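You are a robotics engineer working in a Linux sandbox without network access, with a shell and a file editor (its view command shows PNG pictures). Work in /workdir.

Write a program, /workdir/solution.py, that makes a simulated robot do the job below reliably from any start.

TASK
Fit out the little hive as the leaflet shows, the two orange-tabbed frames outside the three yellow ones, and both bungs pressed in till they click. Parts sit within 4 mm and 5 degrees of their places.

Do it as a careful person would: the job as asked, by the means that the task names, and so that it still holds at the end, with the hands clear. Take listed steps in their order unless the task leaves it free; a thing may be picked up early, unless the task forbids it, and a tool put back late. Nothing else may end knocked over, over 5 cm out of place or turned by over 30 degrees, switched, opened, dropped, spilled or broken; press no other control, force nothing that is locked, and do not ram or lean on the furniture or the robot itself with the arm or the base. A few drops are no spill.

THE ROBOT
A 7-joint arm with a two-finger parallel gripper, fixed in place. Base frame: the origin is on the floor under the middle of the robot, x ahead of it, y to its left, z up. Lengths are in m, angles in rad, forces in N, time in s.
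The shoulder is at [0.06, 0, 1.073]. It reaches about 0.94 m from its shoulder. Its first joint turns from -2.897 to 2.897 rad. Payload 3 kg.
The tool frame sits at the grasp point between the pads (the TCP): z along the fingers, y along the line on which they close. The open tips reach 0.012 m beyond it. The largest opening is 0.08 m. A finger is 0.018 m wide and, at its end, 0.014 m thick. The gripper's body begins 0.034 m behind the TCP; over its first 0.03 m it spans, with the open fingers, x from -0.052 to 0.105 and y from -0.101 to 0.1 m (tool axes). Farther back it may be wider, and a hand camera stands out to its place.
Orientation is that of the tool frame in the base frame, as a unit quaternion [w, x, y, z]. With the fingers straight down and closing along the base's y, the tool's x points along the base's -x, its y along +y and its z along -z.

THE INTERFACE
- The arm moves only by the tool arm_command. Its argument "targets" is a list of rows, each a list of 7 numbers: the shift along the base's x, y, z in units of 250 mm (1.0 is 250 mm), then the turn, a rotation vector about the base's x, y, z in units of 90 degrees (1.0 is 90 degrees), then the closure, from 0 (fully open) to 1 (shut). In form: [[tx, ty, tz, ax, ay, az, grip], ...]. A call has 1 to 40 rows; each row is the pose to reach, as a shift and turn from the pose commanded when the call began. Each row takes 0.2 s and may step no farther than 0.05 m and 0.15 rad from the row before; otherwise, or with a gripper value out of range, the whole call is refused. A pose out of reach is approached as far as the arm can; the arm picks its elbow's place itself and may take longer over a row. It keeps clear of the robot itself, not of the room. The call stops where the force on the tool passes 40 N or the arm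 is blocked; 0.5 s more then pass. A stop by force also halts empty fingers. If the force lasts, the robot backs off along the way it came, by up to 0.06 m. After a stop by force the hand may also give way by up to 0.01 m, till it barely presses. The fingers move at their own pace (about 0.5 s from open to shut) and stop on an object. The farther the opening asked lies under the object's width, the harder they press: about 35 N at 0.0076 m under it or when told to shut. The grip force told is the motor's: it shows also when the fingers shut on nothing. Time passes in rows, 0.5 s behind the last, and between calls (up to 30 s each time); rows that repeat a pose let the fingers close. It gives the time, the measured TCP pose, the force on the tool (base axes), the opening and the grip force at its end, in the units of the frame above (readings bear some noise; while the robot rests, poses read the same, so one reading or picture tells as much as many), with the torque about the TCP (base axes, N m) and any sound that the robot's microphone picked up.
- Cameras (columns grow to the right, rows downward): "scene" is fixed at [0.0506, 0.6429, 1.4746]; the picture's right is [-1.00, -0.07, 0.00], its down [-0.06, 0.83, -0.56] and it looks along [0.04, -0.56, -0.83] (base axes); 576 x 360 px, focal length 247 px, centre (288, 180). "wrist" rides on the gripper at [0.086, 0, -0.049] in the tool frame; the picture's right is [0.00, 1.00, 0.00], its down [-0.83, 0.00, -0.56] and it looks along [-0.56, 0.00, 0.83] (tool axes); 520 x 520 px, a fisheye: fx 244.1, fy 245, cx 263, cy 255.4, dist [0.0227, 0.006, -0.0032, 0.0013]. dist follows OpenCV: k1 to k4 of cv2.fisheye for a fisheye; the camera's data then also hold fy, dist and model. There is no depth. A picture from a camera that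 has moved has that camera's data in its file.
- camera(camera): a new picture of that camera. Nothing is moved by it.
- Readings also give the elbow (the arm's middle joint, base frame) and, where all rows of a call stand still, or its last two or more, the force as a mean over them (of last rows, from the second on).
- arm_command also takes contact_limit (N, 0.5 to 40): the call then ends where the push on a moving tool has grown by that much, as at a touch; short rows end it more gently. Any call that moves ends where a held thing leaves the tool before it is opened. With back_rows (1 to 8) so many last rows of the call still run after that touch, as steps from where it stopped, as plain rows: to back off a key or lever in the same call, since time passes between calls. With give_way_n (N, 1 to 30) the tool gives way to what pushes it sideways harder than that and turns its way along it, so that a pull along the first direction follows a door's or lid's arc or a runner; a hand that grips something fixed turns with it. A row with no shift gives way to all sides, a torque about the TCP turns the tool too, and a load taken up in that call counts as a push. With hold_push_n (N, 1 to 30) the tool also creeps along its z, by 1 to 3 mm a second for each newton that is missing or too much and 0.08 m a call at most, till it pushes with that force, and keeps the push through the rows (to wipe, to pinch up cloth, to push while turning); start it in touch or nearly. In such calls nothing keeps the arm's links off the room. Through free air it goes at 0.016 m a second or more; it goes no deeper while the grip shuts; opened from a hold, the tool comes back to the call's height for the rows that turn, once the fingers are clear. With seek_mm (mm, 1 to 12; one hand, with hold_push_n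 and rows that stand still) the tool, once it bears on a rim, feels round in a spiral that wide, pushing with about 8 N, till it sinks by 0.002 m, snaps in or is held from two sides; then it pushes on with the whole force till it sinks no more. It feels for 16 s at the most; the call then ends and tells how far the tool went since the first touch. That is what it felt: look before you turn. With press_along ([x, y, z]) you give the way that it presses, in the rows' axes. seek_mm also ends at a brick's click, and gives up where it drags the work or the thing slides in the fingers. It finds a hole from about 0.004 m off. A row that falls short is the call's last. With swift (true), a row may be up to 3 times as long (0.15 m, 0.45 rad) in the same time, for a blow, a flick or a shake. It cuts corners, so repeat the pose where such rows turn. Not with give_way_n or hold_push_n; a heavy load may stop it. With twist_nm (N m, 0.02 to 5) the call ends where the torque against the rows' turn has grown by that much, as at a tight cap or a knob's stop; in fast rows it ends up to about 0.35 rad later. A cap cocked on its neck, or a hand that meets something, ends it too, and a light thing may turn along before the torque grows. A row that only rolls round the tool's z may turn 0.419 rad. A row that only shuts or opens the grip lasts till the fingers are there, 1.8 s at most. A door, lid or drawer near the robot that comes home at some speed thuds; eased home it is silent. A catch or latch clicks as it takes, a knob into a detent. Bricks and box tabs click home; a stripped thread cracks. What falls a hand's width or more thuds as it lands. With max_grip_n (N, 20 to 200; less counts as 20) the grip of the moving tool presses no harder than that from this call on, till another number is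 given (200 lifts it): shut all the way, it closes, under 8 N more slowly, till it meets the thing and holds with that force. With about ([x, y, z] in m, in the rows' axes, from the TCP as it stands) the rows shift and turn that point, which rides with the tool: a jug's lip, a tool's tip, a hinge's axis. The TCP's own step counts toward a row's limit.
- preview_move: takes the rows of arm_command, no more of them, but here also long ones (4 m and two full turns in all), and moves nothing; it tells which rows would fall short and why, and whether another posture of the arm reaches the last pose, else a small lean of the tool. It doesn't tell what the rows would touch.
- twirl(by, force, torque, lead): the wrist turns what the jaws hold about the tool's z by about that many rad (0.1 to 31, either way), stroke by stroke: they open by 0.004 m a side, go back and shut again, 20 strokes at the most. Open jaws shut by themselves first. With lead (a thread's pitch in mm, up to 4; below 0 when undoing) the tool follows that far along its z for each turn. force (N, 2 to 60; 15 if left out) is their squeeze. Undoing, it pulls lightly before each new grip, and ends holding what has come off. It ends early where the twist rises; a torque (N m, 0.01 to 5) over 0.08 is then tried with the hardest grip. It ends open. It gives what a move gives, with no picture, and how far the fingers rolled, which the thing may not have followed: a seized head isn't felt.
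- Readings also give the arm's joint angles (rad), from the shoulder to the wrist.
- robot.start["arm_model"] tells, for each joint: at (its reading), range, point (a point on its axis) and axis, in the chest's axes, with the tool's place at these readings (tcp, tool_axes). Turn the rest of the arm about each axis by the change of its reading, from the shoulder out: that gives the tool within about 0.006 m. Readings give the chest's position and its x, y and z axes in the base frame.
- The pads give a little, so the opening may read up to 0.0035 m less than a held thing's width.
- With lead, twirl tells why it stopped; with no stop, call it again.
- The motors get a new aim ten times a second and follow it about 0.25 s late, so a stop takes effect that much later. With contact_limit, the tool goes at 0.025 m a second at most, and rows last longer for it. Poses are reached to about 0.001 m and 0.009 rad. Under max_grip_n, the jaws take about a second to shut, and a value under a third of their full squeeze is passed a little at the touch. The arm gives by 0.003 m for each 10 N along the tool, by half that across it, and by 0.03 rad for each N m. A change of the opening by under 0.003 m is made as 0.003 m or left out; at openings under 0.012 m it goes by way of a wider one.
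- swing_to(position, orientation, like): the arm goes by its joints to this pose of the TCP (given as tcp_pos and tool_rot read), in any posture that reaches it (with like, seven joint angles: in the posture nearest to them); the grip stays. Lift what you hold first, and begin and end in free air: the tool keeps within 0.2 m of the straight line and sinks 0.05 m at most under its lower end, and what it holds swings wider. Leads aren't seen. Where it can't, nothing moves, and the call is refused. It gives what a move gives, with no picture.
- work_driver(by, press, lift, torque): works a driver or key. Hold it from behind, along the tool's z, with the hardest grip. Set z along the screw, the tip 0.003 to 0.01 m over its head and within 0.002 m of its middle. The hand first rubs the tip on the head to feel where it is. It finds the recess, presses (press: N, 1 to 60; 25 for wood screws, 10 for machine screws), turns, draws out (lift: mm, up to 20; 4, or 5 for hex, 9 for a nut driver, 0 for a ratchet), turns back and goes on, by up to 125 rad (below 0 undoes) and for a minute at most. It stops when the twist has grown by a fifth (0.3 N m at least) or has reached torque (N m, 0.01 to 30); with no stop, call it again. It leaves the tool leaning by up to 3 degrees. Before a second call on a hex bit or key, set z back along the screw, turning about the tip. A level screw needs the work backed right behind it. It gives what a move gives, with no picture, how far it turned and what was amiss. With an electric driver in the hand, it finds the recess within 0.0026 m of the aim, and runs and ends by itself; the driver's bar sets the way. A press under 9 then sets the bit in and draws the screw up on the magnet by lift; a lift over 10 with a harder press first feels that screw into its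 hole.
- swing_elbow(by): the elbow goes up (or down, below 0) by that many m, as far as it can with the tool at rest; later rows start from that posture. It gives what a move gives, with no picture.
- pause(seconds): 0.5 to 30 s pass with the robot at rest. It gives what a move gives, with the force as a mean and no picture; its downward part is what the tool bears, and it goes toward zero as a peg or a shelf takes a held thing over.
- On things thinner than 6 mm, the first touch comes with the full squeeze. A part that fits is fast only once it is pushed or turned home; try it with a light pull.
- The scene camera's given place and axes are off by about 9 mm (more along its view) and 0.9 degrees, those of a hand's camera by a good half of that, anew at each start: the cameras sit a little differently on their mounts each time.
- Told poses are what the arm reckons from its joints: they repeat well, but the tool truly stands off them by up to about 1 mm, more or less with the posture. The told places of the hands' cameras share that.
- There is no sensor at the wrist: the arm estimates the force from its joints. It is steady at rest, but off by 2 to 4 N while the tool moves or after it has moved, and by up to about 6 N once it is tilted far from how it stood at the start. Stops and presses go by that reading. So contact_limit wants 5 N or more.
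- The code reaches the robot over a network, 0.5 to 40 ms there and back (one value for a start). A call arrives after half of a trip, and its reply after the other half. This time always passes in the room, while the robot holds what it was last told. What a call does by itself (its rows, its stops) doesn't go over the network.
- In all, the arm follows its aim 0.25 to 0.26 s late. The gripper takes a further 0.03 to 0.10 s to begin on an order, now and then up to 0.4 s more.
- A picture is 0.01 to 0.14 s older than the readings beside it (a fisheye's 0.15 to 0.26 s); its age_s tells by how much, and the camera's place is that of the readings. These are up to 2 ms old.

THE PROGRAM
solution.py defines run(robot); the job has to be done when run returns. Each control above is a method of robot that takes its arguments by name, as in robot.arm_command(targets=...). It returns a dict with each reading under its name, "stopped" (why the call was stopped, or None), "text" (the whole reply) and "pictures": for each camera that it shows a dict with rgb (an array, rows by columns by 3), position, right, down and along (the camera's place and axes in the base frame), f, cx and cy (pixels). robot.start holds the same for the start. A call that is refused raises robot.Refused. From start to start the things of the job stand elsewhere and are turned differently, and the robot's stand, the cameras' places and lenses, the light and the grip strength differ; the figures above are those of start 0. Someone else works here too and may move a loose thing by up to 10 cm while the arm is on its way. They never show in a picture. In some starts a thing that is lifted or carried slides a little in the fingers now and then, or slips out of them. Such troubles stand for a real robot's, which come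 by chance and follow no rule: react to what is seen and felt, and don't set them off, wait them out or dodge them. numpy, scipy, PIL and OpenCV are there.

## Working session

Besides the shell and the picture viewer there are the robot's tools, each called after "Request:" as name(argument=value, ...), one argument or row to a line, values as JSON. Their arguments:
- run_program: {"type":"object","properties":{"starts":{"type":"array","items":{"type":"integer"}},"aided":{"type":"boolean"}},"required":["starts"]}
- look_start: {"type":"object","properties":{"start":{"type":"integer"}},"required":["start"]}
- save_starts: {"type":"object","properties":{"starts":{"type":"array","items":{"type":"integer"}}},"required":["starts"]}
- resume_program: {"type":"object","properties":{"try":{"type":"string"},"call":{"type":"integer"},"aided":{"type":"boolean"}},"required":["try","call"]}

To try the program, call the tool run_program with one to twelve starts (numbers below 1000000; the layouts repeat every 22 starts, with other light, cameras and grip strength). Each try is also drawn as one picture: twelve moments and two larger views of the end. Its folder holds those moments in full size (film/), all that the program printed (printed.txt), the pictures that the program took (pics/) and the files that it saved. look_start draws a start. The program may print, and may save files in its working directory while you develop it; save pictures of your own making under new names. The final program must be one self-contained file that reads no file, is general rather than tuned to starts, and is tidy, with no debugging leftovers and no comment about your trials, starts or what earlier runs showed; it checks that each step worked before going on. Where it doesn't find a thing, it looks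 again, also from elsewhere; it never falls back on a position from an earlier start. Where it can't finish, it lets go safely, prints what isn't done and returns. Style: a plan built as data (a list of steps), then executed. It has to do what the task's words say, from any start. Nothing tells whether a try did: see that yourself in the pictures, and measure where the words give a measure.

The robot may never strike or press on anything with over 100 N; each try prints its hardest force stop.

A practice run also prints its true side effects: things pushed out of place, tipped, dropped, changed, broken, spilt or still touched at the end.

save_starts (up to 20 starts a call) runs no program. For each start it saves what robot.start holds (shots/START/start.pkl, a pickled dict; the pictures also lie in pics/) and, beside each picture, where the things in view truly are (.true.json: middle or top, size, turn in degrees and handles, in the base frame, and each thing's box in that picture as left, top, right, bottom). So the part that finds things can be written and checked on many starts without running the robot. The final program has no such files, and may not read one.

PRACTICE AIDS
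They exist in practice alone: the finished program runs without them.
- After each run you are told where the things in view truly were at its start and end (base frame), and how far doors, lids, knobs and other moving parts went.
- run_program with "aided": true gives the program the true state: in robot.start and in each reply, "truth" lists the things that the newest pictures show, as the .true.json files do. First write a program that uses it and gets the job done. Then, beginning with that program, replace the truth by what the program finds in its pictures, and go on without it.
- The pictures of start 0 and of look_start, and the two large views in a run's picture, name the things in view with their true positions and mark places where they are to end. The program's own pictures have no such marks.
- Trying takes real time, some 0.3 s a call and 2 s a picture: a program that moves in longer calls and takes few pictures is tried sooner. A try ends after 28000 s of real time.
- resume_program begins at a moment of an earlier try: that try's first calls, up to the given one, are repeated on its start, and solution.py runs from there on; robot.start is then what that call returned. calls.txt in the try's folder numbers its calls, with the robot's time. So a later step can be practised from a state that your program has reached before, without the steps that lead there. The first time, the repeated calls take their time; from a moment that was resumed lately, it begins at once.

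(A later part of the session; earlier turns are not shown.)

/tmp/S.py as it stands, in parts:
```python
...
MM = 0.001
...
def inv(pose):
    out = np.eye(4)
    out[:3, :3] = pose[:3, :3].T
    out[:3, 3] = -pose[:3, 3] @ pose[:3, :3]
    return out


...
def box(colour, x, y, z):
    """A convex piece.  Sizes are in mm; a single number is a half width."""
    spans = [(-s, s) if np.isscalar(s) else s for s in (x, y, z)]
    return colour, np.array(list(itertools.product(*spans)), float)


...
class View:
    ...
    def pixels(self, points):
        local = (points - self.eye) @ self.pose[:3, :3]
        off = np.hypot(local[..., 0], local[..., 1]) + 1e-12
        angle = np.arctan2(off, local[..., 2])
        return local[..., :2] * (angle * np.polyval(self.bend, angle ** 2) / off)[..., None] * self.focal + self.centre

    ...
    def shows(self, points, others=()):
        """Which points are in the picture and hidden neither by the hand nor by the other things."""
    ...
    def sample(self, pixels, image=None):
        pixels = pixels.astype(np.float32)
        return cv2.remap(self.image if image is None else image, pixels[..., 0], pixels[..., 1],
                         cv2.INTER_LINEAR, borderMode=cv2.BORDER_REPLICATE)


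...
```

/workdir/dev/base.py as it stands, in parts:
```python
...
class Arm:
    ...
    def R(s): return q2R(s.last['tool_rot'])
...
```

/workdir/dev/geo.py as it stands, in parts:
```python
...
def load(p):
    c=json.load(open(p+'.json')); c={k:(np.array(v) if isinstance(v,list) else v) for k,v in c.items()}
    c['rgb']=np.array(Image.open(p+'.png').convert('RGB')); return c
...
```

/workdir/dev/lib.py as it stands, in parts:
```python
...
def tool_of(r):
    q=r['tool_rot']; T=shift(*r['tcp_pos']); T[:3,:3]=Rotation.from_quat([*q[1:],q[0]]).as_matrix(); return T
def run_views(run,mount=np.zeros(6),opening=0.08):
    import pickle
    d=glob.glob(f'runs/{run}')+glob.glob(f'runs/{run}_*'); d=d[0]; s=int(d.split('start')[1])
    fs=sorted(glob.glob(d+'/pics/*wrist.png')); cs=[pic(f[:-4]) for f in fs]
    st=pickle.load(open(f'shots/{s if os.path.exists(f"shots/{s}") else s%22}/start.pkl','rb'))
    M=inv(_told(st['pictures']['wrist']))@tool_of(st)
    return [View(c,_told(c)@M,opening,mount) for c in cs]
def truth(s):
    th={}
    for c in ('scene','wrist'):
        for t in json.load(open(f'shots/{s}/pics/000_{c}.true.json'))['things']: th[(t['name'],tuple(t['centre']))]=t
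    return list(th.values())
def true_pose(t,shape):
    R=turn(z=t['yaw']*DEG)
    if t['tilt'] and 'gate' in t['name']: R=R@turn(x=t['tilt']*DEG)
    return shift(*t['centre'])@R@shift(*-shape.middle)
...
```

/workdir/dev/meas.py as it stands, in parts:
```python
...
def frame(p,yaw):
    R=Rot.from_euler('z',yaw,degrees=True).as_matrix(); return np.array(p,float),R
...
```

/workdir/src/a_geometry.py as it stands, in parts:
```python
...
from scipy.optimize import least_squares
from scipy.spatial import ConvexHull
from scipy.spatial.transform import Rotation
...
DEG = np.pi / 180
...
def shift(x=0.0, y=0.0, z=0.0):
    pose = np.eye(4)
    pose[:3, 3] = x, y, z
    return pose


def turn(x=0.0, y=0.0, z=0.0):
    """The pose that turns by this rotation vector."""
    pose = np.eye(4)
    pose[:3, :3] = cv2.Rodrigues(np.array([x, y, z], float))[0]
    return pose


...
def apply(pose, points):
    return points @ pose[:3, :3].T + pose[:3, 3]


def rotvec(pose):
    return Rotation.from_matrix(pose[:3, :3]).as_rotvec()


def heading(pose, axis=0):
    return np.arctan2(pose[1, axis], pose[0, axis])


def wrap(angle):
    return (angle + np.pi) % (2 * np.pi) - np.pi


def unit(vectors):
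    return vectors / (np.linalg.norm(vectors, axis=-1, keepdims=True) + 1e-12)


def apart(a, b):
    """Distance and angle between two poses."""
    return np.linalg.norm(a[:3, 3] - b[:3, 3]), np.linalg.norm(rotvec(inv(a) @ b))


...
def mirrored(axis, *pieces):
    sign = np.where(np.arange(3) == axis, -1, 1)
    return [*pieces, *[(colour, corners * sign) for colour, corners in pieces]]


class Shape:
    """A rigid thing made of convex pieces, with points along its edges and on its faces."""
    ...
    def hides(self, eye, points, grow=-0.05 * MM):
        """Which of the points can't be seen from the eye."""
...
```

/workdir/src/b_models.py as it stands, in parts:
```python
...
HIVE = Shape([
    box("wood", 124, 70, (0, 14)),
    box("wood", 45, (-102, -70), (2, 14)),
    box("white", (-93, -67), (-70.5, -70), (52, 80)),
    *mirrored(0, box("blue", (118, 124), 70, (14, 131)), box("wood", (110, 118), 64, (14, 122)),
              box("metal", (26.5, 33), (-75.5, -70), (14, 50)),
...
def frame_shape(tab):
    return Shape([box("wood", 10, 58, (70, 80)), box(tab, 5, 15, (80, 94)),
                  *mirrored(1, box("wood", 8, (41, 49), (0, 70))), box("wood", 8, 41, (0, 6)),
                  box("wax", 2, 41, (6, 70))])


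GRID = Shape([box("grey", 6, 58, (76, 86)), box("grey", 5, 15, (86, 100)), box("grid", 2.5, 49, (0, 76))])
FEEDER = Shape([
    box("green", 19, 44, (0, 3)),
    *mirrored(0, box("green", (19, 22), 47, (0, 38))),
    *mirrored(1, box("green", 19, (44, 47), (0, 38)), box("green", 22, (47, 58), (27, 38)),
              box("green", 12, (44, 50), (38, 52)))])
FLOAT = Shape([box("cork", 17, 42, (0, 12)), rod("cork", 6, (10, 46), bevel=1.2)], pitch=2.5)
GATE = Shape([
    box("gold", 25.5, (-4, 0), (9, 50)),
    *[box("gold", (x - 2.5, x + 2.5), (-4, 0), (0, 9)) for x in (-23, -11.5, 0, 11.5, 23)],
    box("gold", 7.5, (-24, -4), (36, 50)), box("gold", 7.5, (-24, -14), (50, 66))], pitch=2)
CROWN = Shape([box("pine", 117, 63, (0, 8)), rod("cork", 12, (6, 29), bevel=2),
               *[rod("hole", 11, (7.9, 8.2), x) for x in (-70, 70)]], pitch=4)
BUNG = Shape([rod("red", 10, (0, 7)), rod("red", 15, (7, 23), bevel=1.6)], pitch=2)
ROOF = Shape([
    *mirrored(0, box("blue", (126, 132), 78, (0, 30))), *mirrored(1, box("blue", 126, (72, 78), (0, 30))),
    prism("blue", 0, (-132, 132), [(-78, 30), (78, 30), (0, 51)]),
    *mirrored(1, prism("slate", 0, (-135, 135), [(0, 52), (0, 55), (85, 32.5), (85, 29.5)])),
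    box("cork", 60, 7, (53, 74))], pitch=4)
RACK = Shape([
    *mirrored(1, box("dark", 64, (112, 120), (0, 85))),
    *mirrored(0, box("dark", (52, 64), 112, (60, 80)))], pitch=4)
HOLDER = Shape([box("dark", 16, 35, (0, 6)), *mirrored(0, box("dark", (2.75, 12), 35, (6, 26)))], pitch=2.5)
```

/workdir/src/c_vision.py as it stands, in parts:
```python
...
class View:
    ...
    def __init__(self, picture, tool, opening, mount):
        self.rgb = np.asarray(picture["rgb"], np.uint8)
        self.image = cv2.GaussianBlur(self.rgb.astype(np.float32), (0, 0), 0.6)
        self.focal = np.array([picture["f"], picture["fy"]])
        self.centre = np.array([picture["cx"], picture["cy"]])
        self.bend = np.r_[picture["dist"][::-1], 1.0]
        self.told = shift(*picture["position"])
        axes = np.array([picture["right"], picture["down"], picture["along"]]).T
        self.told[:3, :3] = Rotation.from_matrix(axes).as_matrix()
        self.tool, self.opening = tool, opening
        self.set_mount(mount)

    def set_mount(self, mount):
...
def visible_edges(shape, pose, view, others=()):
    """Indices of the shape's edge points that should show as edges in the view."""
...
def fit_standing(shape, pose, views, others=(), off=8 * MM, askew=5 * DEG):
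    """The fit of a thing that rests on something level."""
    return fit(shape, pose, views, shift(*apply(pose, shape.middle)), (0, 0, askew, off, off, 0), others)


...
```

View /workdir/dev/m.png

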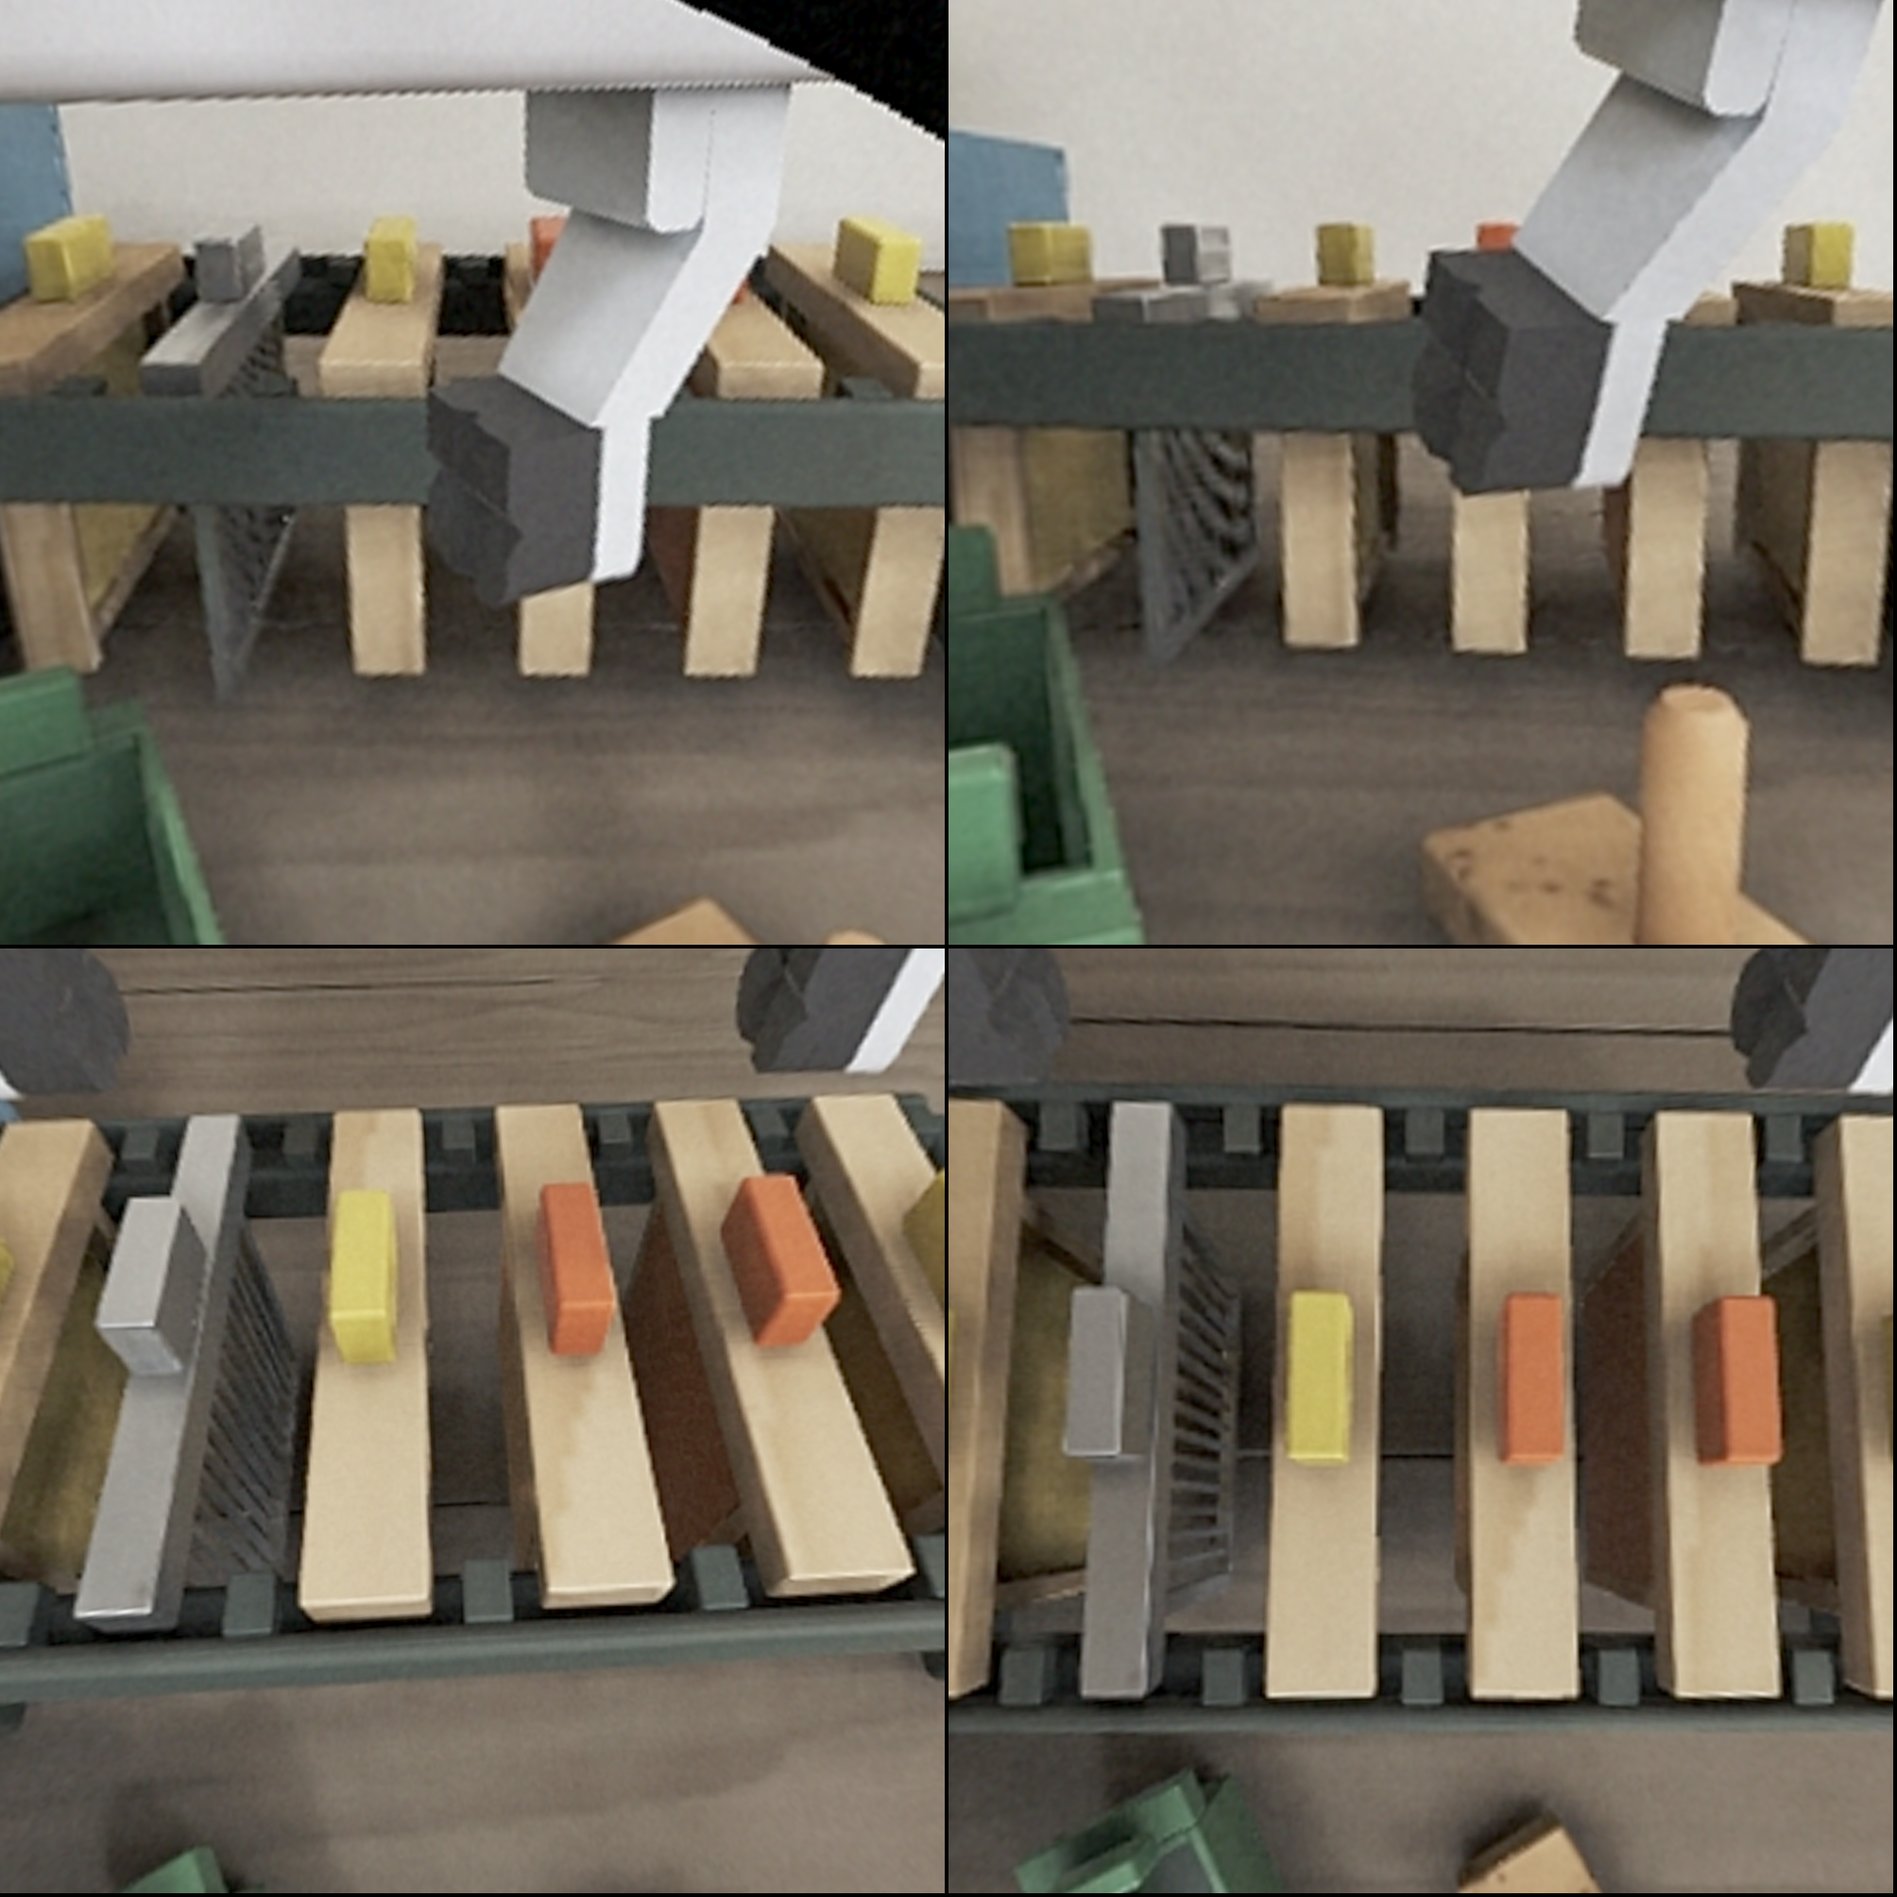

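```bash
cd /workdir; python3 - <<'E'
s=open('src/b_models.py').read()
a=s.index("RACK = ");b=s.index("HOLDER =")
s=s[:a]+'''RACK = Shape([
    *mirrored(1, box("dark", 64, (112, 120), (0, 86))),
    *mirrored(0, box("dark", (60, 64), 112, (63, 86)), box("dark", (51, 60), 112, (63, 80)),
              *[box("dark", (51, 60), (y - 4, y + 4), (80, 86)) for y in range(-76, 77, 38)])], pitch=4)
'''+s[b:]
open('src/b_models.py','w').write(s)
E
cat > dev/t_col.py <<'E'
import sys;sys.path.insert(0,'/workdir/dev')
from lib import *
import pickle
M=pickle.load(open('dev/mounts.pkl','rb'))
SH={'hive box':HIVE,'full comb frame':frame_shape('orange'),'wax sheet frame':frame_shape('yellow'),'queen excluder grid':GRID,'green feeder':FEEDER,'cork float':FLOAT,'entrance gate':GATE,'crown board':CROWN,'hive roof':ROOF,'red bung':BUNG}
def world(s):
    tr=truth(s);it=[(SH[t['name']],true_pose(t,SH[t['name']])) for t in tr]
    g=[t for t in tr if 'grid' in t['name']][0]['centre']
    return it+[(RACK,shift(g[0],g[1]-0.057,0.74)),(HOLDER,shift(g[0]-0.2084,g[1]+0.145,0.74))]
if __name__=='__main__':
  D={}
  for run,(m,H) in M.items():
    s=int(run.split('start')[1]);V=run_views(run,m)[:10];it=world(s);tabs=[]
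    g=it[-2][1][:3,3]
    X=np.array([(g[0]+x,g[1]+y,0.74) for x in np.arange(-.27,.12,.01) for y in np.arange(-.2,.7,.01)])
    for v in V:
        p=X[v.shows(X,it)];c=v.sample(v.pixels(p)[None])[0];tabs.append(c)
    ref=np.median(np.vstack(tabs),0);print(s,ref.round(),[int(np.median(t[:,1])) for t in tabs])
    for v,t in zip(V,tabs):
        D.setdefault('table',[]).append(t/ref)
        for k,(sh,T) in enumerate(it):
            eye=apply(inv(T),v.eye);si=unit(eye-sh.face);ok=(si*sh.normal).sum(1)>0.4
            ok[ok]=~sh.hides(eye,sh.face[ok]+0.5*MM*si[ok]);ok[ok]=v.shows(apply(T,sh.face[ok]),it[:k]+it[k+1:])
            if not ok.any(): continue
            c=v.sample(v.pixels(apply(T,sh.face[ok]))[None])[0]/ref
            for n in set(sh.face_colour[ok]):
                top=(sh.normal[ok]@T[2,:3]>0.7)
                for nm,mk in (('T',top),('s',~top)):
                    D.setdefault(n+('F' if sh is FLOAT else 'H' if sh is HIVE else '')+'.'+nm,[]).append(c[(sh.face_colour[ok]==n)&mk])
  for n,c in sorted(D.items()):
    c=np.log(np.vstack(c)+0.05)-np.log(1.05)
    if len(c)<30: continue
    f=np.c_[c[:,0]-c[:,1],c[:,2]-c[:,1],c[:,1]]
    print(f'{n:10s}',len(c),*[np.percentile(f[:,i],[10,50,90]).round(2) for i in range(3)])
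E
python3 dev/t_col.py
```

```text
4 [81. 69. 58.] [68, 71, 66, 64, 77, 71, 65, 60, 71, 63]
0 [88. 77. 62.] [76, 87, 86, 78, 78, 74, 61, 71, 66, 72]
1 [83. 71. 57.] [69, 78, 70, 73, 75, 62, 56, 63, 74, 80]
2 [83. 72. 59.] [71, 84, 87, 82, 72, 62, 62, 68, 68, 59]
3 [78. 67. 55.] [68, 70, 69, 74, 70, 63, 55, 59, 56, 67]
5 [97. 79. 63.] [84, 82, 85, 78, 72, 75, 68, 78, 75, 76]
6 [89. 76. 59.] [77, 81, 76, 78, 79, 79, 77, 74, 66, 67]
7 [85. 64. 49.] [67, 62, 64, 60, 60, 64, 65, 62, 62, 64]
8 [93. 83. 70.] [79, 66, 99, 94, 90, 89, 62, 83, 98, 88]
9 [81. 68. 55.] [72, 69, 67, 60, 68, 73, 70, 64, 68, 73]
10 [67. 62. 54.] [61, 65, 64, 70, 64, 58, 55, 64, 63, 56]
11 [92. 79. 61.] [87, 87, 87, 75, 76, 79, 66, 67, 73, 84]
blue.s     8649 [-0.42 -0.36 -0.28] [0.23 0.31 0.35] [-0.39  0.04  0.33]
blueH.T    7228 [-0.39 -0.34 -0.25] [0.19 0.25 0.29] [0.17 0.46 0.68]
blueH.s    41457 [-0.44 -0.39 -0.29] [0.2  0.3  0.34] [-0.13  0.34  0.67]
cork.T     2794 [0.06 0.13 0.2 ] [-0.27 -0.22 -0.13] [0.25 0.5  0.7 ]
cork.s     3770 [0.1  0.16 0.21] [-0.27 -0.23 -0.14] [-0.05  0.3   0.53]
corkF.T    11489 [0.05 0.12 0.17] [-0.25 -0.21 -0.15] [0.11 0.41 0.7 ]
corkF.s    3492 [0.06 0.12 0.23] [-0.32 -0.2  -0.09] [-0.72 -0.09  0.43]
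dark.T     17072 [-0.22 -0.18 -0.03] [-0.09  0.07  0.1 ] [-1.37 -0.45 -0.13]
dark.s     13718 [-0.23 -0.16 -0.05] [-0.08  0.05  0.1 ] [-1.27 -0.66 -0.27]
gold.T     25368 [0.13 0.22 0.27] [-0.55 -0.47 -0.34] [-0.08  0.2   0.51]
gold.s     3093 [0.1  0.18 0.31] [-0.64 -0.43 -0.22] [-0.86 -0.37  0.04]
green.T    10550 [-0.47 -0.36 -0.23] [-0.36 -0.16 -0.07] [-1.44 -0.6   0.15]
green.s    12899 [-0.61 -0.47 -0.33] [-0.44 -0.22 -0.11] [-1.45 -0.74 -0.14]
grey.T     3734 [-0.12 -0.11 -0.08] [0.06 0.1  0.13] [0.22 0.58 0.78]
grey.s     3447 [-0.1  -0.04  0.01] [-0.2  -0.06  0.09] [-0.51 -0.24  0.19]
grid.s     2676 [-0.08 -0.01  0.05] [-0.34 -0.11  0.08] [-0.96 -0.66 -0.35]
hole.T     1780 [-0.01  0.04  0.09] [-0.27 -0.14 -0.01] [-0.73 -0.28  0.45]
hole.s     44 [-0.01  0.01  0.05] [-0.17 -0.12 -0.07] [0.14 0.42 0.7 ]
metalH.T   64 [-0.23 -0.13 -0.04] [0.02 0.13 0.24] [-0.31  0.02  0.3 ]
metalH.s   912 [-0.19 -0.02  0.03] [-0.07  0.01  0.19] [-0.47 -0.02  0.32]
orange.T   1196 [0.36 0.48 0.58] [-0.3  -0.24 -0.17] [-0.22  0.06  0.32]
orange.s   2186 [0.3  0.52 0.63] [-0.47 -0.34 -0.22] [-0.84 -0.51 -0.03]
pine.T     49783 [-0.03 -0.01  0.04] [-0.17 -0.12 -0.06] [0.65 0.78 0.89]
pine.s     1627 [0.01 0.04 0.07] [-0.17 -0.12 -0.08] [-0.05  0.21  0.48]
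red.T      13556 [0.55 0.8  0.89] [0.03 0.07 0.1 ] [-0.62 -0.31 -0.13]
red.s      3870 [0.44 0.73 0.88] [-0.03  0.04  0.09] [-1.15 -0.76 -0.44]
slate.T    51165 [-0.11 -0.09 -0.07] [0.05 0.1  0.13] [0.18 0.38 0.54]
slate.s    971 [-0.27 -0.19 -0.13] [0.13 0.19 0.25] [-0.06  0.26  0.42]
table      143046 [-0.03 -0.01  0.02] [-0.02  0.    0.04] [-0.4  -0.    0.28]
wax.s      3706 [0.02 0.1  0.45] [-0.64 -0.39 -0.2 ] [-1.44 -0.86 -0.46]
whiteH.s   502 [-0.15 -0.12 -0.07] [0.03 0.13 0.16] [0.22 0.8  1.04]
wood.T     22808 [-0.02  0.04  0.11] [-0.23 -0.15 -0.08] [-0.16  0.52  0.79]
wood.s     13101 [-0.    0.07  0.16] [-0.33 -0.16 -0.06] [-0.87 -0.33  0.45]
woodH.T    35001 [0.   0.1  0.17] [-0.27 -0.16 -0.06] [-0.73 -0.27  0.43]
woodH.s    48321 [0.01 0.08 0.15] [-0.24 -0.15 -0.07] [-0.81 -0.09  0.5 ]
yellow.T   1994 [-0.06 -0.02  0.01] [-0.61 -0.49 -0.37] [0.38 0.68 0.89]
yellow.s   3108 [-0.02  0.06  0.1 ] [-0.72 -0.56 -0.36] [-0.32  0.1   0.59]
```

```bash
cd /workdir; cat > src/d_search.py <<'E'
# ---------------------------------------------------------------- finding things

# log(red/green), log(blue/green) and log(green), each against the table's; then how much they vary.
TINTS = {
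    "table": (0.0, 0.0, -0.1, 0.035, 0.035, 0.4),
    "blue": (-0.37, 0.29, 0.3, 0.09, 0.07, 0.45),
    "green": (-0.42, -0.2, -0.6, 0.13, 0.14, 0.7),
    "red": (0.76, 0.05, -0.4, 0.17, 0.08, 0.45),
    "orange": (0.5, -0.29, -0.1, 0.11, 0.1, 0.45),
    "yellow": (0.0, -0.52, 0.55, 0.06, 0.12, 0.35),
    "gold": (0.17, -0.47, 0.05, 0.1, 0.12, 0.5),
    "cork": (0.13, -0.22, 0.35, 0.06, 0.06, 0.35),
    "pine": (0.0, -0.12, 0.78, 0.045, 0.055, 0.18),
    "wood": (0.06, -0.16, 0.3, 0.065, 0.07, 0.55),
    "slate": (-0.1, 0.1, 0.38, 0.04, 0.05, 0.22),
    "grey": (-0.1, 0.07, 0.4, 0.05, 0.08, 0.4),
    "white": (-0.11, 0.12, 0.9, 0.05, 0.07, 0.25),
    "dark": (-0.17, 0.06, -0.6, 0.06, 0.06, 0.5),
}


def likeness(view, colour, table_rgb):
    """For each pixel, how much it looks like that material: 0 to 1."""
    if colour not in view.likeness:
        logs = np.log((view.image / table_rgb + 0.05) / 1.05).astype(np.float32)
        tint = np.dstack([logs[..., 0] - logs[..., 1], logs[..., 2] - logs[..., 1], logs[..., 1]])
        own, table = ((((tint - TINTS[c][:3]) / TINTS[c][3:]) ** 2).sum(2) for c in (colour, "table"))
        near = 1 / (1 + (own / 7) ** 3)
        view.likeness[colour] = (near * np.clip(0.5 + (table - own) / 4, 0, 1)).astype(np.float32)
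    return view.likeness[colour]


def colour_share(shape, pose, views, table_rgb, others=(), only=None):
    """How much of the thing's visible surface has the colour that it should have."""
    values = []
    for view in views:
        eye = apply(inv(pose), view.eye)
        sight = unit(eye - shape.face)
        index = np.flatnonzero(((sight * shape.normal).sum(1) > 0.3) & np.isin(shape.face_colour, only or list(TINTS)))
        index = index[::1 + len(index) // 400]
        index = index[view.shows(apply(pose, shape.face[index]), others)]
        index = index[~shape.hides(eye, shape.face[index] + 0.5 * MM * sight[index])]
        for colour in set(shape.face_colour[index]):
            pixels = view.pixels(apply(pose, shape.face[index[shape.face_colour[index] == colour]]))
            values += list(view.sample(pixels[None], likeness(view, colour, table_rgb))[0])
    return np.sum(values) / (len(values) + 3)


def stencil(shape, rest, colours):
    """Points of the resting thing that show from above, and points beside it: (place, colour, weight)."""
    random = np.random.default_rng(2)
    above = apply(inv(rest), np.array([0, 0, 50.0]))
    top = np.flatnonzero((shape.normal @ rest[2, :3] > 0.6) & np.isin(shape.face_colour, colours))
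    top = top[~shape.hides(above, shape.face[top] + 0.5 * MM * rest[2, :3])]
    marks = []
    for colour in set(shape.face_colour[top]):
        points = apply(rest, shape.face[top[shape.face_colour[top] == colour]])
        inside = points[random.permutation(len(points))[:60]]
        angles = random.uniform(0, 2 * np.pi, 1500)
        beside = points[random.integers(len(points), size=1500)] + 12 * MM * np.c_[np.cos(angles), np.sin(angles), 0 * angles]
        beside = beside[cKDTree(points[:, :2]).query(beside[:, :2])[0] > 7 * MM][:60]
        marks += [(p, colour, 1 / len(inside)) for p in inside] + [(p, colour, -0.7 / len(beside)) for p in beside]
    count = len(set(shape.face_colour[top]))
    return [(p, colour, weight / count) for p, colour, weight in marks]


def likely_poses(kind, views, table, table_rgb, area, others, count):
    """The resting poses within the area (low and high corner) that the colours speak for most."""
    cell, layer = 4 * MM, 7 * MM
    rim = int(kind.shape.radius / cell) + 6
    xs, ys = (np.arange(low - rim * cell, high + rim * cell, cell) for low, high in zip(*area))
    floor = np.stack(np.meshgrid(xs, ys, [0.0], indexing="ij"), -1).reshape(-1, 3)
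    maps = {}

    def votes(colour, level):
        if (colour, level) not in maps:
            points = floor + (0, 0, table + level * layer)
            total, weight = np.zeros(len(points)), np.full(len(points), 0.3)
            for view in views:
                near = np.minimum((0.35 / np.linalg.norm(points - view.eye, axis=1)) ** 2, 2) * view.shows(points, others)
                pixels = view.pixels(points).reshape(len(xs), len(ys), 2)
                total += near * view.sample(pixels, likeness(view, colour, table_rgb)).ravel()
                weight += near
            maps[colour, level] = (total / weight).reshape(len(xs), len(ys)).astype(np.float32)
        return maps[colour, level]

    peaks = []
    for rest in kind.rests:
        marks = stencil(kind.shape, rest, kind.colours)
        round_ = kind.round and abs(rest[2, 2]) > 0.99
        for yaw in [0.0] if round_ else np.arange(0, 2 * np.pi, min(12 * DEG, 7 * MM / kind.shape.radius)):
            score = np.zeros((len(xs) - 2 * rim, len(ys) - 2 * rim), np.float32)
            places = apply(turn(z=yaw), np.array([mark[0] for mark in marks]))
            for (x, y, z), (_, colour, weight) in zip(places, marks):
                i, j = rim + round(x / cell), rim + round(y / cell)
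                score += np.float32(weight) * votes(colour, round(z / layer))[i:i + len(score), j:j + score.shape[1]]
            best = (score >= cv2.dilate(score, np.ones((7, 7)))) & (score > 0.12)
            peaks += [(score[i, j], shift(xs[i + rim], ys[j + rim], table) @ turn(z=yaw) @ rest)
                      for i, j in np.argwhere(best)]
    poses = []
    for _, pose in sorted(peaks, key=lambda peak: -peak[0])[:400]:
        if len(poses) < count and not any(kind.same(pose, other, 15 * MM, 20 * DEG) for other in poses):
            poses.append(pose)
    return poses


E
python3 - <<'E'
import re
s=open('/workdir/src/a_geometry.py').read()
s=s.replace("from scipy.spatial import ConvexHull","from scipy.spatial import ConvexHull, cKDTree")
open('/workdir/src/a_geometry.py','w').write(s)
s=open('/workdir/src/c_vision.py').read()
s=s.replace("        self.tool, self.opening = tool, opening\n","        self.tool, self.opening = tool, opening\n        self.likeness = {}\n")
open('/workdir/src/c_vision.py','w').write(s)
s=open('/workdir/src/b_models.py').read()
s+='''def resting(shape, *turned):
    """The pose in which the shape, turned so, stands on the level z = 0 with its middle over the origin."""
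    pose = turn(*(np.array(turned or (0, 0, 0)) * DEG))
    middle = apply(pose, shape.middle)
    return shift(-middle[0], -middle[1], -apply(pose, shape.corners)[:, 2].min()) @ pose


@dataclass
class Kind:
    shape: Shape
    colours: tuple
    rests: list
    twins: list = field(default_factory=lambda: [np.eye(4), turn(z=np.pi)])
    round: bool = False

    def same(self, a, b, distance, angle):
        """Whether two poses are alike, but for turns that leave the thing looking the same."""
        if np.linalg.norm(apply(a, self.shape.middle) - apply(b, self.shape.middle)) > distance:
            return False
        if self.round:
            return a[:3, 2] @ b[:3, 2] > np.cos(angle)
        return any(np.trace(a[:3, :3].T @ (b @ twin)[:3, :3]) > 1 + 2 * np.cos(angle) for twin in self.twins)


ONE = [np.eye(4)]
ORANGE, YELLOW = frame_shape("orange"), frame_shape("yellow")
KINDS = {
    "hive": Kind(HIVE, ("blue",), [resting(HIVE)], ONE),
    "rack": Kind(RACK, ("dark",), [resting(RACK)]),
    "holder": Kind(HOLDER, ("dark",), [resting(HOLDER)]),
    "orange": Kind(ORANGE, ("orange", "wood"), [shift(z=10 * MM)]),
    "yellow": Kind(YELLOW, ("yellow", "wood"), [shift(z=10 * MM)]),
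    "grid": Kind(GRID, ("grey",), [shift(z=4 * MM)]),
    "feeder": Kind(FEEDER, ("green",), [resting(FEEDER)]),
    "float": Kind(FLOAT, ("cork",), [resting(FLOAT)]),
    "gate": Kind(GATE, ("gold",), [resting(GATE, a, 0, 0) for a in (90, 61, -90)], ONE),
    "crown": Kind(CROWN, ("pine",), [resting(CROWN)]),
    "bung": Kind(BUNG, ("red",), [resting(BUNG)], round=True),
    "roof": Kind(ROOF, ("slate", "cork"), [resting(ROOF)]),
}


'''
open('/workdir/src/b_models.py','w').write(s)
E
cat > dev/t_find.py <<'E'
import sys;sys.path.insert(0,'/workdir/dev')
from t_col import *
NM={'hive':HIVE,'rack':RACK,'roof':ROOF,'crown':CROWN,'holder':HOLDER,'feeder':FEEDER,'float':FLOAT,'bung':BUNG,'gate':GATE,'orange':SH['full comb frame'],'yellow':SH['wax sheet frame'],'grid':GRID}
BLOCK=Shape([box('blue',123,69,(0,130))],pitch=20)
for run,(m,H) in list(M.items())[int(sys.argv[1]):int(sys.argv[2])]:
    s=int(run.split('start')[1]);V=run_views(run,m)[:8];it=world(s)
    X=np.array([(x,y,0.74) for x in np.arange(.5,.85,.01) for y in np.arange(-.15,.45,.01)])
    ref=np.median(np.vstack([v.sample(v.pixels(X[v.shows(X)])[None])[0] for v in V]),0)
    print('start',s,ref.round())
    for n in (sys.argv[3:] or NM):
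        sh=NM[n];k=KINDS[n];t0=time.time();oth=[] if n=='hive' else [(BLOCK,H)]
        ps=likely_poses(k,V,0.74,ref,((.33,-.4),(.95,.78)),oth,5);t1=time.time();o=''
        for p in ps:
            W=sorted(V,key=lambda v:-len(visible_edges(k.shape,p,v,oth))/np.linalg.norm(v.eye-p[:3,3]))[:4]
            p2,q=fit_standing(k.shape,p,W,oth,5*MM,6*DEG);c=colour_share(k.shape,p2,W,ref,oth)
            ok=any(a is sh and k.same(p2,T,4*MM,4*DEG) for a,T in it)
            o+=f" {'*' if ok else ' '}{q:.2f}/{c:.2f}"
        print(f'  {n:7s}',o,f'   {t1-t0:.1f} {time.time()-t1:.1f}s')
E
python3 dev/t_find.py 1 3
```

```text
start 0 [88. 77. 60.]
  hive     *0.62/0.82  0.57/0.82  0.32/0.44  0.34/0.52  0.28/0.45    0.6 1.7s
  rack      0.45/0.43  0.26/0.29  0.38/0.32  0.23/0.25  0.44/0.45    0.8 0.7s
  roof     *0.66/0.92 *0.71/0.91  0.44/0.81  0.50/0.79  0.47/0.85    1.7 0.5s
  crown    *0.81/0.97 *0.81/0.97 *0.52/0.96  0.36/0.72  0.42/0.86    0.6 0.4s
  holder   *0.61/0.90 *0.62/0.89  0.31/0.69  0.26/0.74  0.26/0.61    0.4 0.3s
  feeder   *0.55/0.90  0.25/0.82  0.31/0.71 *0.55/0.90  0.30/0.67    0.7 0.3s
  float    *0.70/0.92 *0.65/0.92 *0.68/0.91  0.34/0.68  0.17/0.72    0.5 0.2s
  bung     *0.67/0.94 *0.67/0.96  0.31/0.50  0.26/0.22  0.30/0.21    0.3 0.1s
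  gate     *0.82/0.97  0.27/0.87  0.27/0.84  0.51/0.93  0.27/0.86    0.9 0.2s
  orange   *0.46/0.55 *0.48/0.56  0.38/0.48  0.36/0.50  0.32/0.40    0.7 0.4s
  yellow   *0.49/0.60 *0.47/0.57  0.50/0.51  0.43/0.55  0.30/0.47    0.6 0.4s
  grid     *0.56/0.69  0.32/0.38  0.14/0.65  0.17/0.55  0.25/0.59    0.6 0.2s
start 1 [76. 68. 54.]
  hive      0.65/0.78 *0.69/0.79  0.41/0.71  0.25/0.39  0.32/0.57    0.6 1.8s
  rack      0.47/0.25  0.41/0.25  0.26/0.12  0.39/0.17  0.42/0.23    0.8 0.7s
  roof     *0.77/0.90 *0.77/0.88  0.44/0.77  0.54/0.75  0.22/0.66    1.9 0.5s
  crown    *0.81/0.94 *0.81/0.94 *0.81/0.95  0.40/0.85  0.25/0.69    0.6 0.3s
  holder    0.63/0.92  0.33/0.74  0.26/0.49  0.30/0.65  0.39/0.71    0.4 0.3s
  feeder   *0.61/0.86  0.25/0.71 *0.61/0.86  0.28/0.61  0.31/0.67    0.7 0.3s
  float    *0.72/0.86 *0.72/0.86  0.43/0.71  0.48/0.54  0.29/0.62    0.5 0.2s
  bung     *0.67/0.95 *0.63/0.91  0.26/0.39    0.3 0.1s
  gate     *0.73/0.90  0.46/0.84  0.30/0.78  0.34/0.79  0.45/0.82    0.9 0.3s
  orange   *0.55/0.64 *0.52/0.56  0.37/0.56  0.40/0.52  0.34/0.56    0.7 0.4s
  yellow   *0.53/0.61 *0.49/0.53 *0.56/0.57  0.29/0.41  0.39/0.53    0.6 0.3s
  grid     *0.58/0.58  0.38/0.35  0.42/0.27  0.39/0.57  0.38/0.53    0.6 0.2s
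```

```bash
cd /workdir; python3 - <<'E'
s=open('src/b_models.py').read()
a=s.index("@dataclass\nclass Kind")
s=s[:a]+'''@dataclass
class Grip:
    """Where the tool is in a thing's frame, how wide the thing is there, and how little the grip is liked."""
    pose: np.ndarray
    width: float
    cost: float


def pinch(centre, azimuth, width, cost=0.0, backs=(0, 3), leans=range(-180, 180, 15)):
    """The grips that close on this spot along a level line: from all round that line, camera to either side."""
    line = shift(*np.array(centre) * MM) @ turn(z=(azimuth - 90) * DEG)
    return [Grip(line @ turn(y=np.pi + lean * DEG) @ turn(z=side) @ shift(z=-back * MM), width * MM, cost + 0.06 * back)
            for lean in leans for side in (0, np.pi) for back in backs]


@dataclass
class Kind:
    """A sort of thing.

    colours: what it is told by.  rests: how it usually stands.  fallen: how else it may lie.
    twins: the turns that leave it looking the same.
    """
    shape: Shape
    colours: tuple
    rests: list
    grips: list = field(default_factory=list)
    fallen: list = field(default_factory=list)
    twins: list = field(default_factory=lambda: [np.eye(4), turn(z=np.pi)])
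    round: bool = False

    def same(self, a, b, distance, angle):
        """Whether two poses are alike, twins aside."""
        if np.linalg.norm(apply(a, self.shape.middle) - apply(b, self.shape.middle)) > distance:
            return False
        if self.round:
            return a[:3, 2] @ b[:3, 2] > np.cos(angle)
        return any(np.trace(a[:3, :3].T @ (b @ twin)[:3, :3]) > 1 + 2 * np.cos(angle) for twin in self.twins)


def frame_kind(shape, colours):
    top = shape.high[2] / MM
    return Kind(shape, colours, [shift(z=(104 - top) * MM)], pinch((0, 0, top - 1.3), 90, 30),
                [resting(shape, 0, 90, 0)])


KINDS = {
    "hive": Kind(HIVE, ("blue",), [resting(HIVE)], twins=[np.eye(4)],
                 grips=[g for y in (-64.5, 64.5) for g in pinch((0, y, 120), 90, 11, 0, (0,), (-15, 0, 15))]),
    "rack": Kind(RACK, ("dark",), [resting(RACK)]),
    "holder": Kind(HOLDER, ("dark",), [resting(HOLDER)]),
    "orange frame": frame_kind(frame_shape("orange"), ("orange", "wood")),
    "yellow frame": frame_kind(frame_shape("yellow"), ("yellow", "wood")),
    "grid": frame_kind(GRID, ("grey",)),
    "feeder": Kind(FEEDER, ("green",), [resting(FEEDER)],
                   pinch((0, 47, 51), 0, 24) + pinch((0, -47, 51), 0, 24) + pinch((0, 0, 28), 0, 44),
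                   [resting(FEEDER, 0, 90, 0), resting(FEEDER, 180, 0, 0)]),
    "float": Kind(FLOAT, ("cork",), [resting(FLOAT)],
                  [g for azimuth in (0, 45, 90, 135) for g in pinch((0, 0, 39), azimuth, 12, 0.2 * (azimuth != 90))],
                  [resting(FLOAT, 0, 90, 0), resting(FLOAT, 0, 108, 0)]),
    "gate": Kind(GATE, ("gold",), [resting(GATE, a, 0, 0) for a in (90, 61, -90)], twins=[np.eye(4)],
                 grips=pinch((0, -19, 62), 0, 15, 0, (0, 3, 6), range(-50, 100, 5)) + pinch((0, -2, 40), 0, 51)),
    "crown board": Kind(CROWN, ("pine",), [resting(CROWN)],
                        [g for azimuth in (0, 45, 90, 135)
                         for g in pinch((0, 0, 22), azimuth, 24, 0.3 * (azimuth != 0), leans=range(-45, 46, 15))]),
    "bung": Kind(BUNG, ("red",), [resting(BUNG)], pinch((0, 0, 17), 0, 30, 0, (0, 3.5)),
                 [resting(BUNG, 90, 0, 0), resting(BUNG, 180, 0, 0)],
                 [turn(z=a * DEG) for a in range(0, 180, 15)], round=True),
    "roof": Kind(ROOF, ("slate", "cork"), [resting(ROOF)],
                 [g for x in (0, -25, 25, -48, 48)
                  for g in pinch((x, 0, 68), 90, 14, abs(x) / 50, (0, 3), range(-40, 41, 10))]),
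}


'''
open('src/b_models.py','w').write(s)
E
cat > src/e_arm.py <<'E'
# ---------------------------------------------------------------- the arm

DOWN = turn(y=np.pi)


def raised(pose, by):
    return shift(z=by) @ pose


def lean_and_yaw(tool):
    """The tool's orientation as a turn about the vertical, followed by a lean (a rotation vector)."""
    axis = np.cross((0, 0, -1), tool[:3, 2])
    lean = unit(axis) * np.arctan2(np.linalg.norm(axis), -tool[2, 2])
    return lean, heading(turn(*-lean) @ tool @ DOWN)


class Reach:
    """The arm's geometry: tells which poses of the tool it reaches with room to spare."""

    def __init__(self, start):
        model, chest = start["arm_model"], np.array(start["chest position"])
        self.zero = np.array(model["at"])
        self.points, self.axes = np.array(model["point"]) + chest, unit(np.array(model["axis"]))
        self.tcp = np.array(model["tcp"]) + chest
        self.turned = Rotation.from_matrix(np.array(model["tool_axes"]).T).as_matrix()
        self.low, self.high = (np.array(model["range"]) + (0.12, -0.12)).T
        self.low[3] = 0.8
        self.shoulder = self.points[0]

    def radius(self, points):
        return np.linalg.norm((points - self.shoulder)[..., :2], axis=-1)

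    def azimuth(self, points):
        return np.arctan2(points[..., 1] - self.shoulder[1], points[..., 0] - self.shoulder[0])

    def _forward(self, joints):
        turned, moved = np.eye(3)[None], np.zeros((1, 3))
        points, axes = np.zeros((2, len(joints), 7, 3))
        for i, (point, axis, angle) in enumerate(zip(self.points, self.axes, (joints - self.zero).T)):
            points[:, i], axes[:, i] = turned @ point + moved, turned @ axis
            turned = turned @ Rotation.from_rotvec(angle[:, None] * axis).as_matrix()
            moved = points[:, i] - turned @ point
        return turned @ self.tcp + moved, turned @ self.turned, points, axes

    def solve(self, tools):
        """Joint angles for each pose, with the elbow up, and whether they reach it."""
        tools = np.array(tools).reshape(-1, 4, 4)
        joints = np.tile([0, 0.5, 0, 1.7, 0, 0.9, 0], (len(tools), 1))
        joints[:, 0] = self.azimuth(tools[:, :3, 3] - 0.2 * tools[:, :3, 2])
        joints[:, 6] = joints[:, 0] - [lean_and_yaw(tool)[1] for tool in tools]
        for step in range(24):
            tcp, turned, points, axes = self._forward(joints)
            twist = Rotation.from_matrix(tools[:, :3, :3] @ turned.transpose(0, 2, 1)).as_rotvec()
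            miss = np.c_[tools[:, :3, 3] - tcp, 0.3 * twist]
            jacobian = np.concatenate([np.cross(axes, tcp[:, None] - points), 0.3 * axes], 2)
            square = jacobian.transpose(0, 2, 1) @ jacobian + 2e-4 * np.eye(6)
            change = (jacobian @ np.linalg.solve(square, miss[..., None]))[..., 0]
            joints += change / np.maximum(1, np.abs(change).max(1, keepdims=True) / 0.4)
            joints[:, 2] *= 0.8 if step < 14 else 1
            joints[:, :6] = np.clip(joints[:, :6], self.low[:6], self.high[:6])
        middle = (self.low[6] + self.high[6]) / 2
        joints[:, 6] = middle + wrap(joints[:, 6] - middle)
        return joints, (np.abs(miss).max(1) < 0.7 * MM) & (np.abs(joints[:, 6] - middle) < self.high[6] - middle - 0.1)


class Arm:
    """Moves the tool through poses of the base frame."""

    def __init__(self, robot):
        self.robot, self.reach = robot, Reach(robot.start)
        self.asked = robot.start["gripper_width"]
        self.clicks = 0
        self._note(robot.start)

    def _note(self, reply):
        self.reply = reply
        w, *xyz = reply["tool_rot"]
        self.tool = shift(*reply["tcp_pos"])
        self.tool[:3, :3] = Rotation.from_quat([*xyz, w]).as_matrix()
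        self.opening, self.joints = reply["gripper_width"], np.array(reply["joint angles"])

    def run(self, poses, **options):
        """Go through the poses, one each row.  False if something stopped the arm."""
        for first in range(0, len(poses), 40):
            start = poses[first - 1] if first else self.tool
            rows = [[*((pose - start)[:3, 3] / 0.25), *(rotvec(pose @ inv(start)) / (np.pi / 2)), 1 - self.asked / 0.08]
                    for pose in poses[first:first + 40]]
            self._note(self.robot.arm_command(targets=np.round(rows, 5).tolist(), **options))
            if self.reply["stopped"]:
                return False
        return True

    def line(self, start, goal, step, spin=None):
        """Poses on the way to the goal, eased at both ends."""
        (lean_a, yaw_a), (lean_b, yaw_b) = lean_and_yaw(start), lean_and_yaw(goal)
        spin = wrap(yaw_b - yaw_a) if spin is None else spin + wrap(yaw_b - yaw_a - spin)
        way = (goal - start)[:3, 3]
        angle = abs(spin) + np.linalg.norm(lean_b - lean_a)
        count = int(1.25 * max(np.linalg.norm(way) / step, angle / min(0.14, 4.5 * step))) + 1
        speeds = np.clip(np.minimum(np.arange(count) + 1, count - np.arange(count)) / (0.2 * count + 1), 0, 1)
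        return [shift(*(start[:3, 3] + t * way)) @ turn(*(lean_a + t * (lean_b - lean_a))) @ turn(z=yaw_a + t * spin) @ DOWN
                for t in np.cumsum(speeds) / speeds.sum()]

    def spin_to(self, goal):
        """How far the tool turns about the vertical on its way to the goal, given the wrist's range."""
        joints = self.reach.solve([goal])[0][0]
        return (joints[0] - joints[6]) - (self.joints[0] - self.joints[6])

    def move(self, goal, step=0.03, rest=0):
        return self.run(self.line(self.tool, goal, step) + [goal] * rest)

    def travel(self, goal, height, step):
        """Up to the height, across, and down to the goal."""
        up, over = (raised(pose, max(0, height - pose[2, 3])) for pose in (self.tool, goal))
        poses = self.line(self.tool, up, step) + self.line(up, over, step, self.spin_to(goal))
        return self.run(poses + self.line(over, goal, step) + [goal] * 2)

    def settle(self, goal):
        """Go to a pose close by, exactly."""
        for _ in range(3):
            distance, angle = apart(self.tool, goal)
            if distance < 0.25 * MM and angle < 0.15 * DEG:
                break
            if not self.move(goal, 0.01, rest=1):
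                return False
        return True

    def feel(self, goal, limit=7.0, step=4 * MM):
        """Go straight to the goal, but stop at a touch.  Returns the distance left."""
        start, way = self.tool, (goal - self.tool)[:3, 3]
        count = int(np.linalg.norm(way) / step) + 1
        twist = rotvec(goal @ inv(start))
        self.run([shift(*(start[:3, 3] + t * way)) @ turn(*(t * twist)) @ shift(*-start[:3, 3]) @ start
                  for t in np.arange(1, count + 1) / count], contact_limit=limit)
        return max(0.0, (goal - self.tool)[:3, 3] @ unit(way))

    def set_opening(self, opening):
        self.asked = min(opening, 0.08)
        self.run([self.tool] * 3)


E
cat > /tmp/a.py <<'E'
import sys;sys.path.insert(0,'/workdir/dev')
from lib import *
import pickle
st=pickle.load(open('shots/4/start.pkl','rb'));R=Reach(st)
print(np.round(lean_and_yaw(tool_of(st))[1],3))
tools=[shift(r+0.06,0,z)@DOWN for z in (0.77,0.86,0.99) for r in (0.76,0.77,0.78,0.79,0.8)]
t=time.time();q,ok=R.solve(tools);print(time.time()-t,ok.reshape(3,-1),q[:,3].round(2))
for l in json.load(open('runs/011_start0/log.json'))[:3]+json.load(open('runs/009_start1/log.json')):
    q,ok=R.solve([tool_of(l)]);print(ok,q.round(2),np.round(l['joint angles'],2))
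print({k:len(v.grips) for k,v in KINDS.items()})
E
python3 /tmp/a.py
```

```text
-0.002
0.005480766296386719 [[ True  True  True  True False]
 [ True  True  True  True False]
 [ True  True  True False False]] [1.14 1.06 0.95 0.82 0.8  1.2  1.12 1.02 0.91 0.8  1.1  1.01 0.9  0.8
 0.8 ]
[ True] [[ 1.2  -0.45  0.03  2.43  0.46  0.54  0.9 ]] [ 0.71 -0.5   0.46  2.4   0.79  0.66  0.68]
[ True] [[ 1.21 -0.45  0.02  2.44  0.45  0.53  0.92]] [ 0.7  -0.5   0.47  2.4   0.79  0.66  0.69]
[ True] [[ 1.2  -0.45  0.03  2.44  0.47  0.53  0.12]] [ 0.84 -0.47  0.35  2.41  0.71  0.61 -0.05]
[ True] [[-0.38  0.35 -0.    1.63 -0.01  1.51 -0.04]] [ 0.17  0.42 -0.66  1.63  0.21  1.53 -0.19]
[ True] [[ 0.    0.34 -0.    1.64 -0.    1.51  0.  ]] [ 0.44  0.39 -0.51  1.64  0.15  1.52 -0.11]
[ True] [[ 0.1  -0.01  0.03  2.27  0.32  0.93  1.23]] [ 0.63 -0.01 -0.5   2.27  0.32  0.94  1.24]
[ True] [[0.41 0.45 0.   1.47 0.02 1.57 0.06]] [ 0.65  0.47 -0.3   1.47  0.14  1.58 -0.01]
[ True] [[ 0.76  0.4  -0.02  1.69 -0.22  1.2  -0.91]] [ 0.78  0.4  -0.04  1.69 -0.21  1.2  -0.92]
[ True] [[0.78 0.54 0.   1.4  0.03 1.38 0.17]] [ 0.89  0.55 -0.14  1.4   0.11  1.38  0.13]
[ True] [[ 0.52  0.19 -0.02  2.14 -0.22  0.59  0.66]] [ 0.85  0.2  -0.36  2.14 -0.1   0.58  0.58]
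[ True] [[ 0.07  0.16 -0.    2.34 -0.    0.73 -0.  ]] [ 0.62  0.19 -0.54  2.33  0.14  0.74 -0.11]
[ True] [[ 0.1   0.14 -0.01  2.39 -0.14  0.64 -1.26]] [ 0.52  0.15 -0.44  2.39 -0.04  0.63 -1.34]
{'hive': 12, 'rack': 0, 'holder': 0, 'orange frame': 96, 'yellow frame': 96, 'grid': 96, 'feeder': 288, 'float': 384, 'gate': 276, 'crown board': 112, 'bung': 96, 'roof': 180}
```

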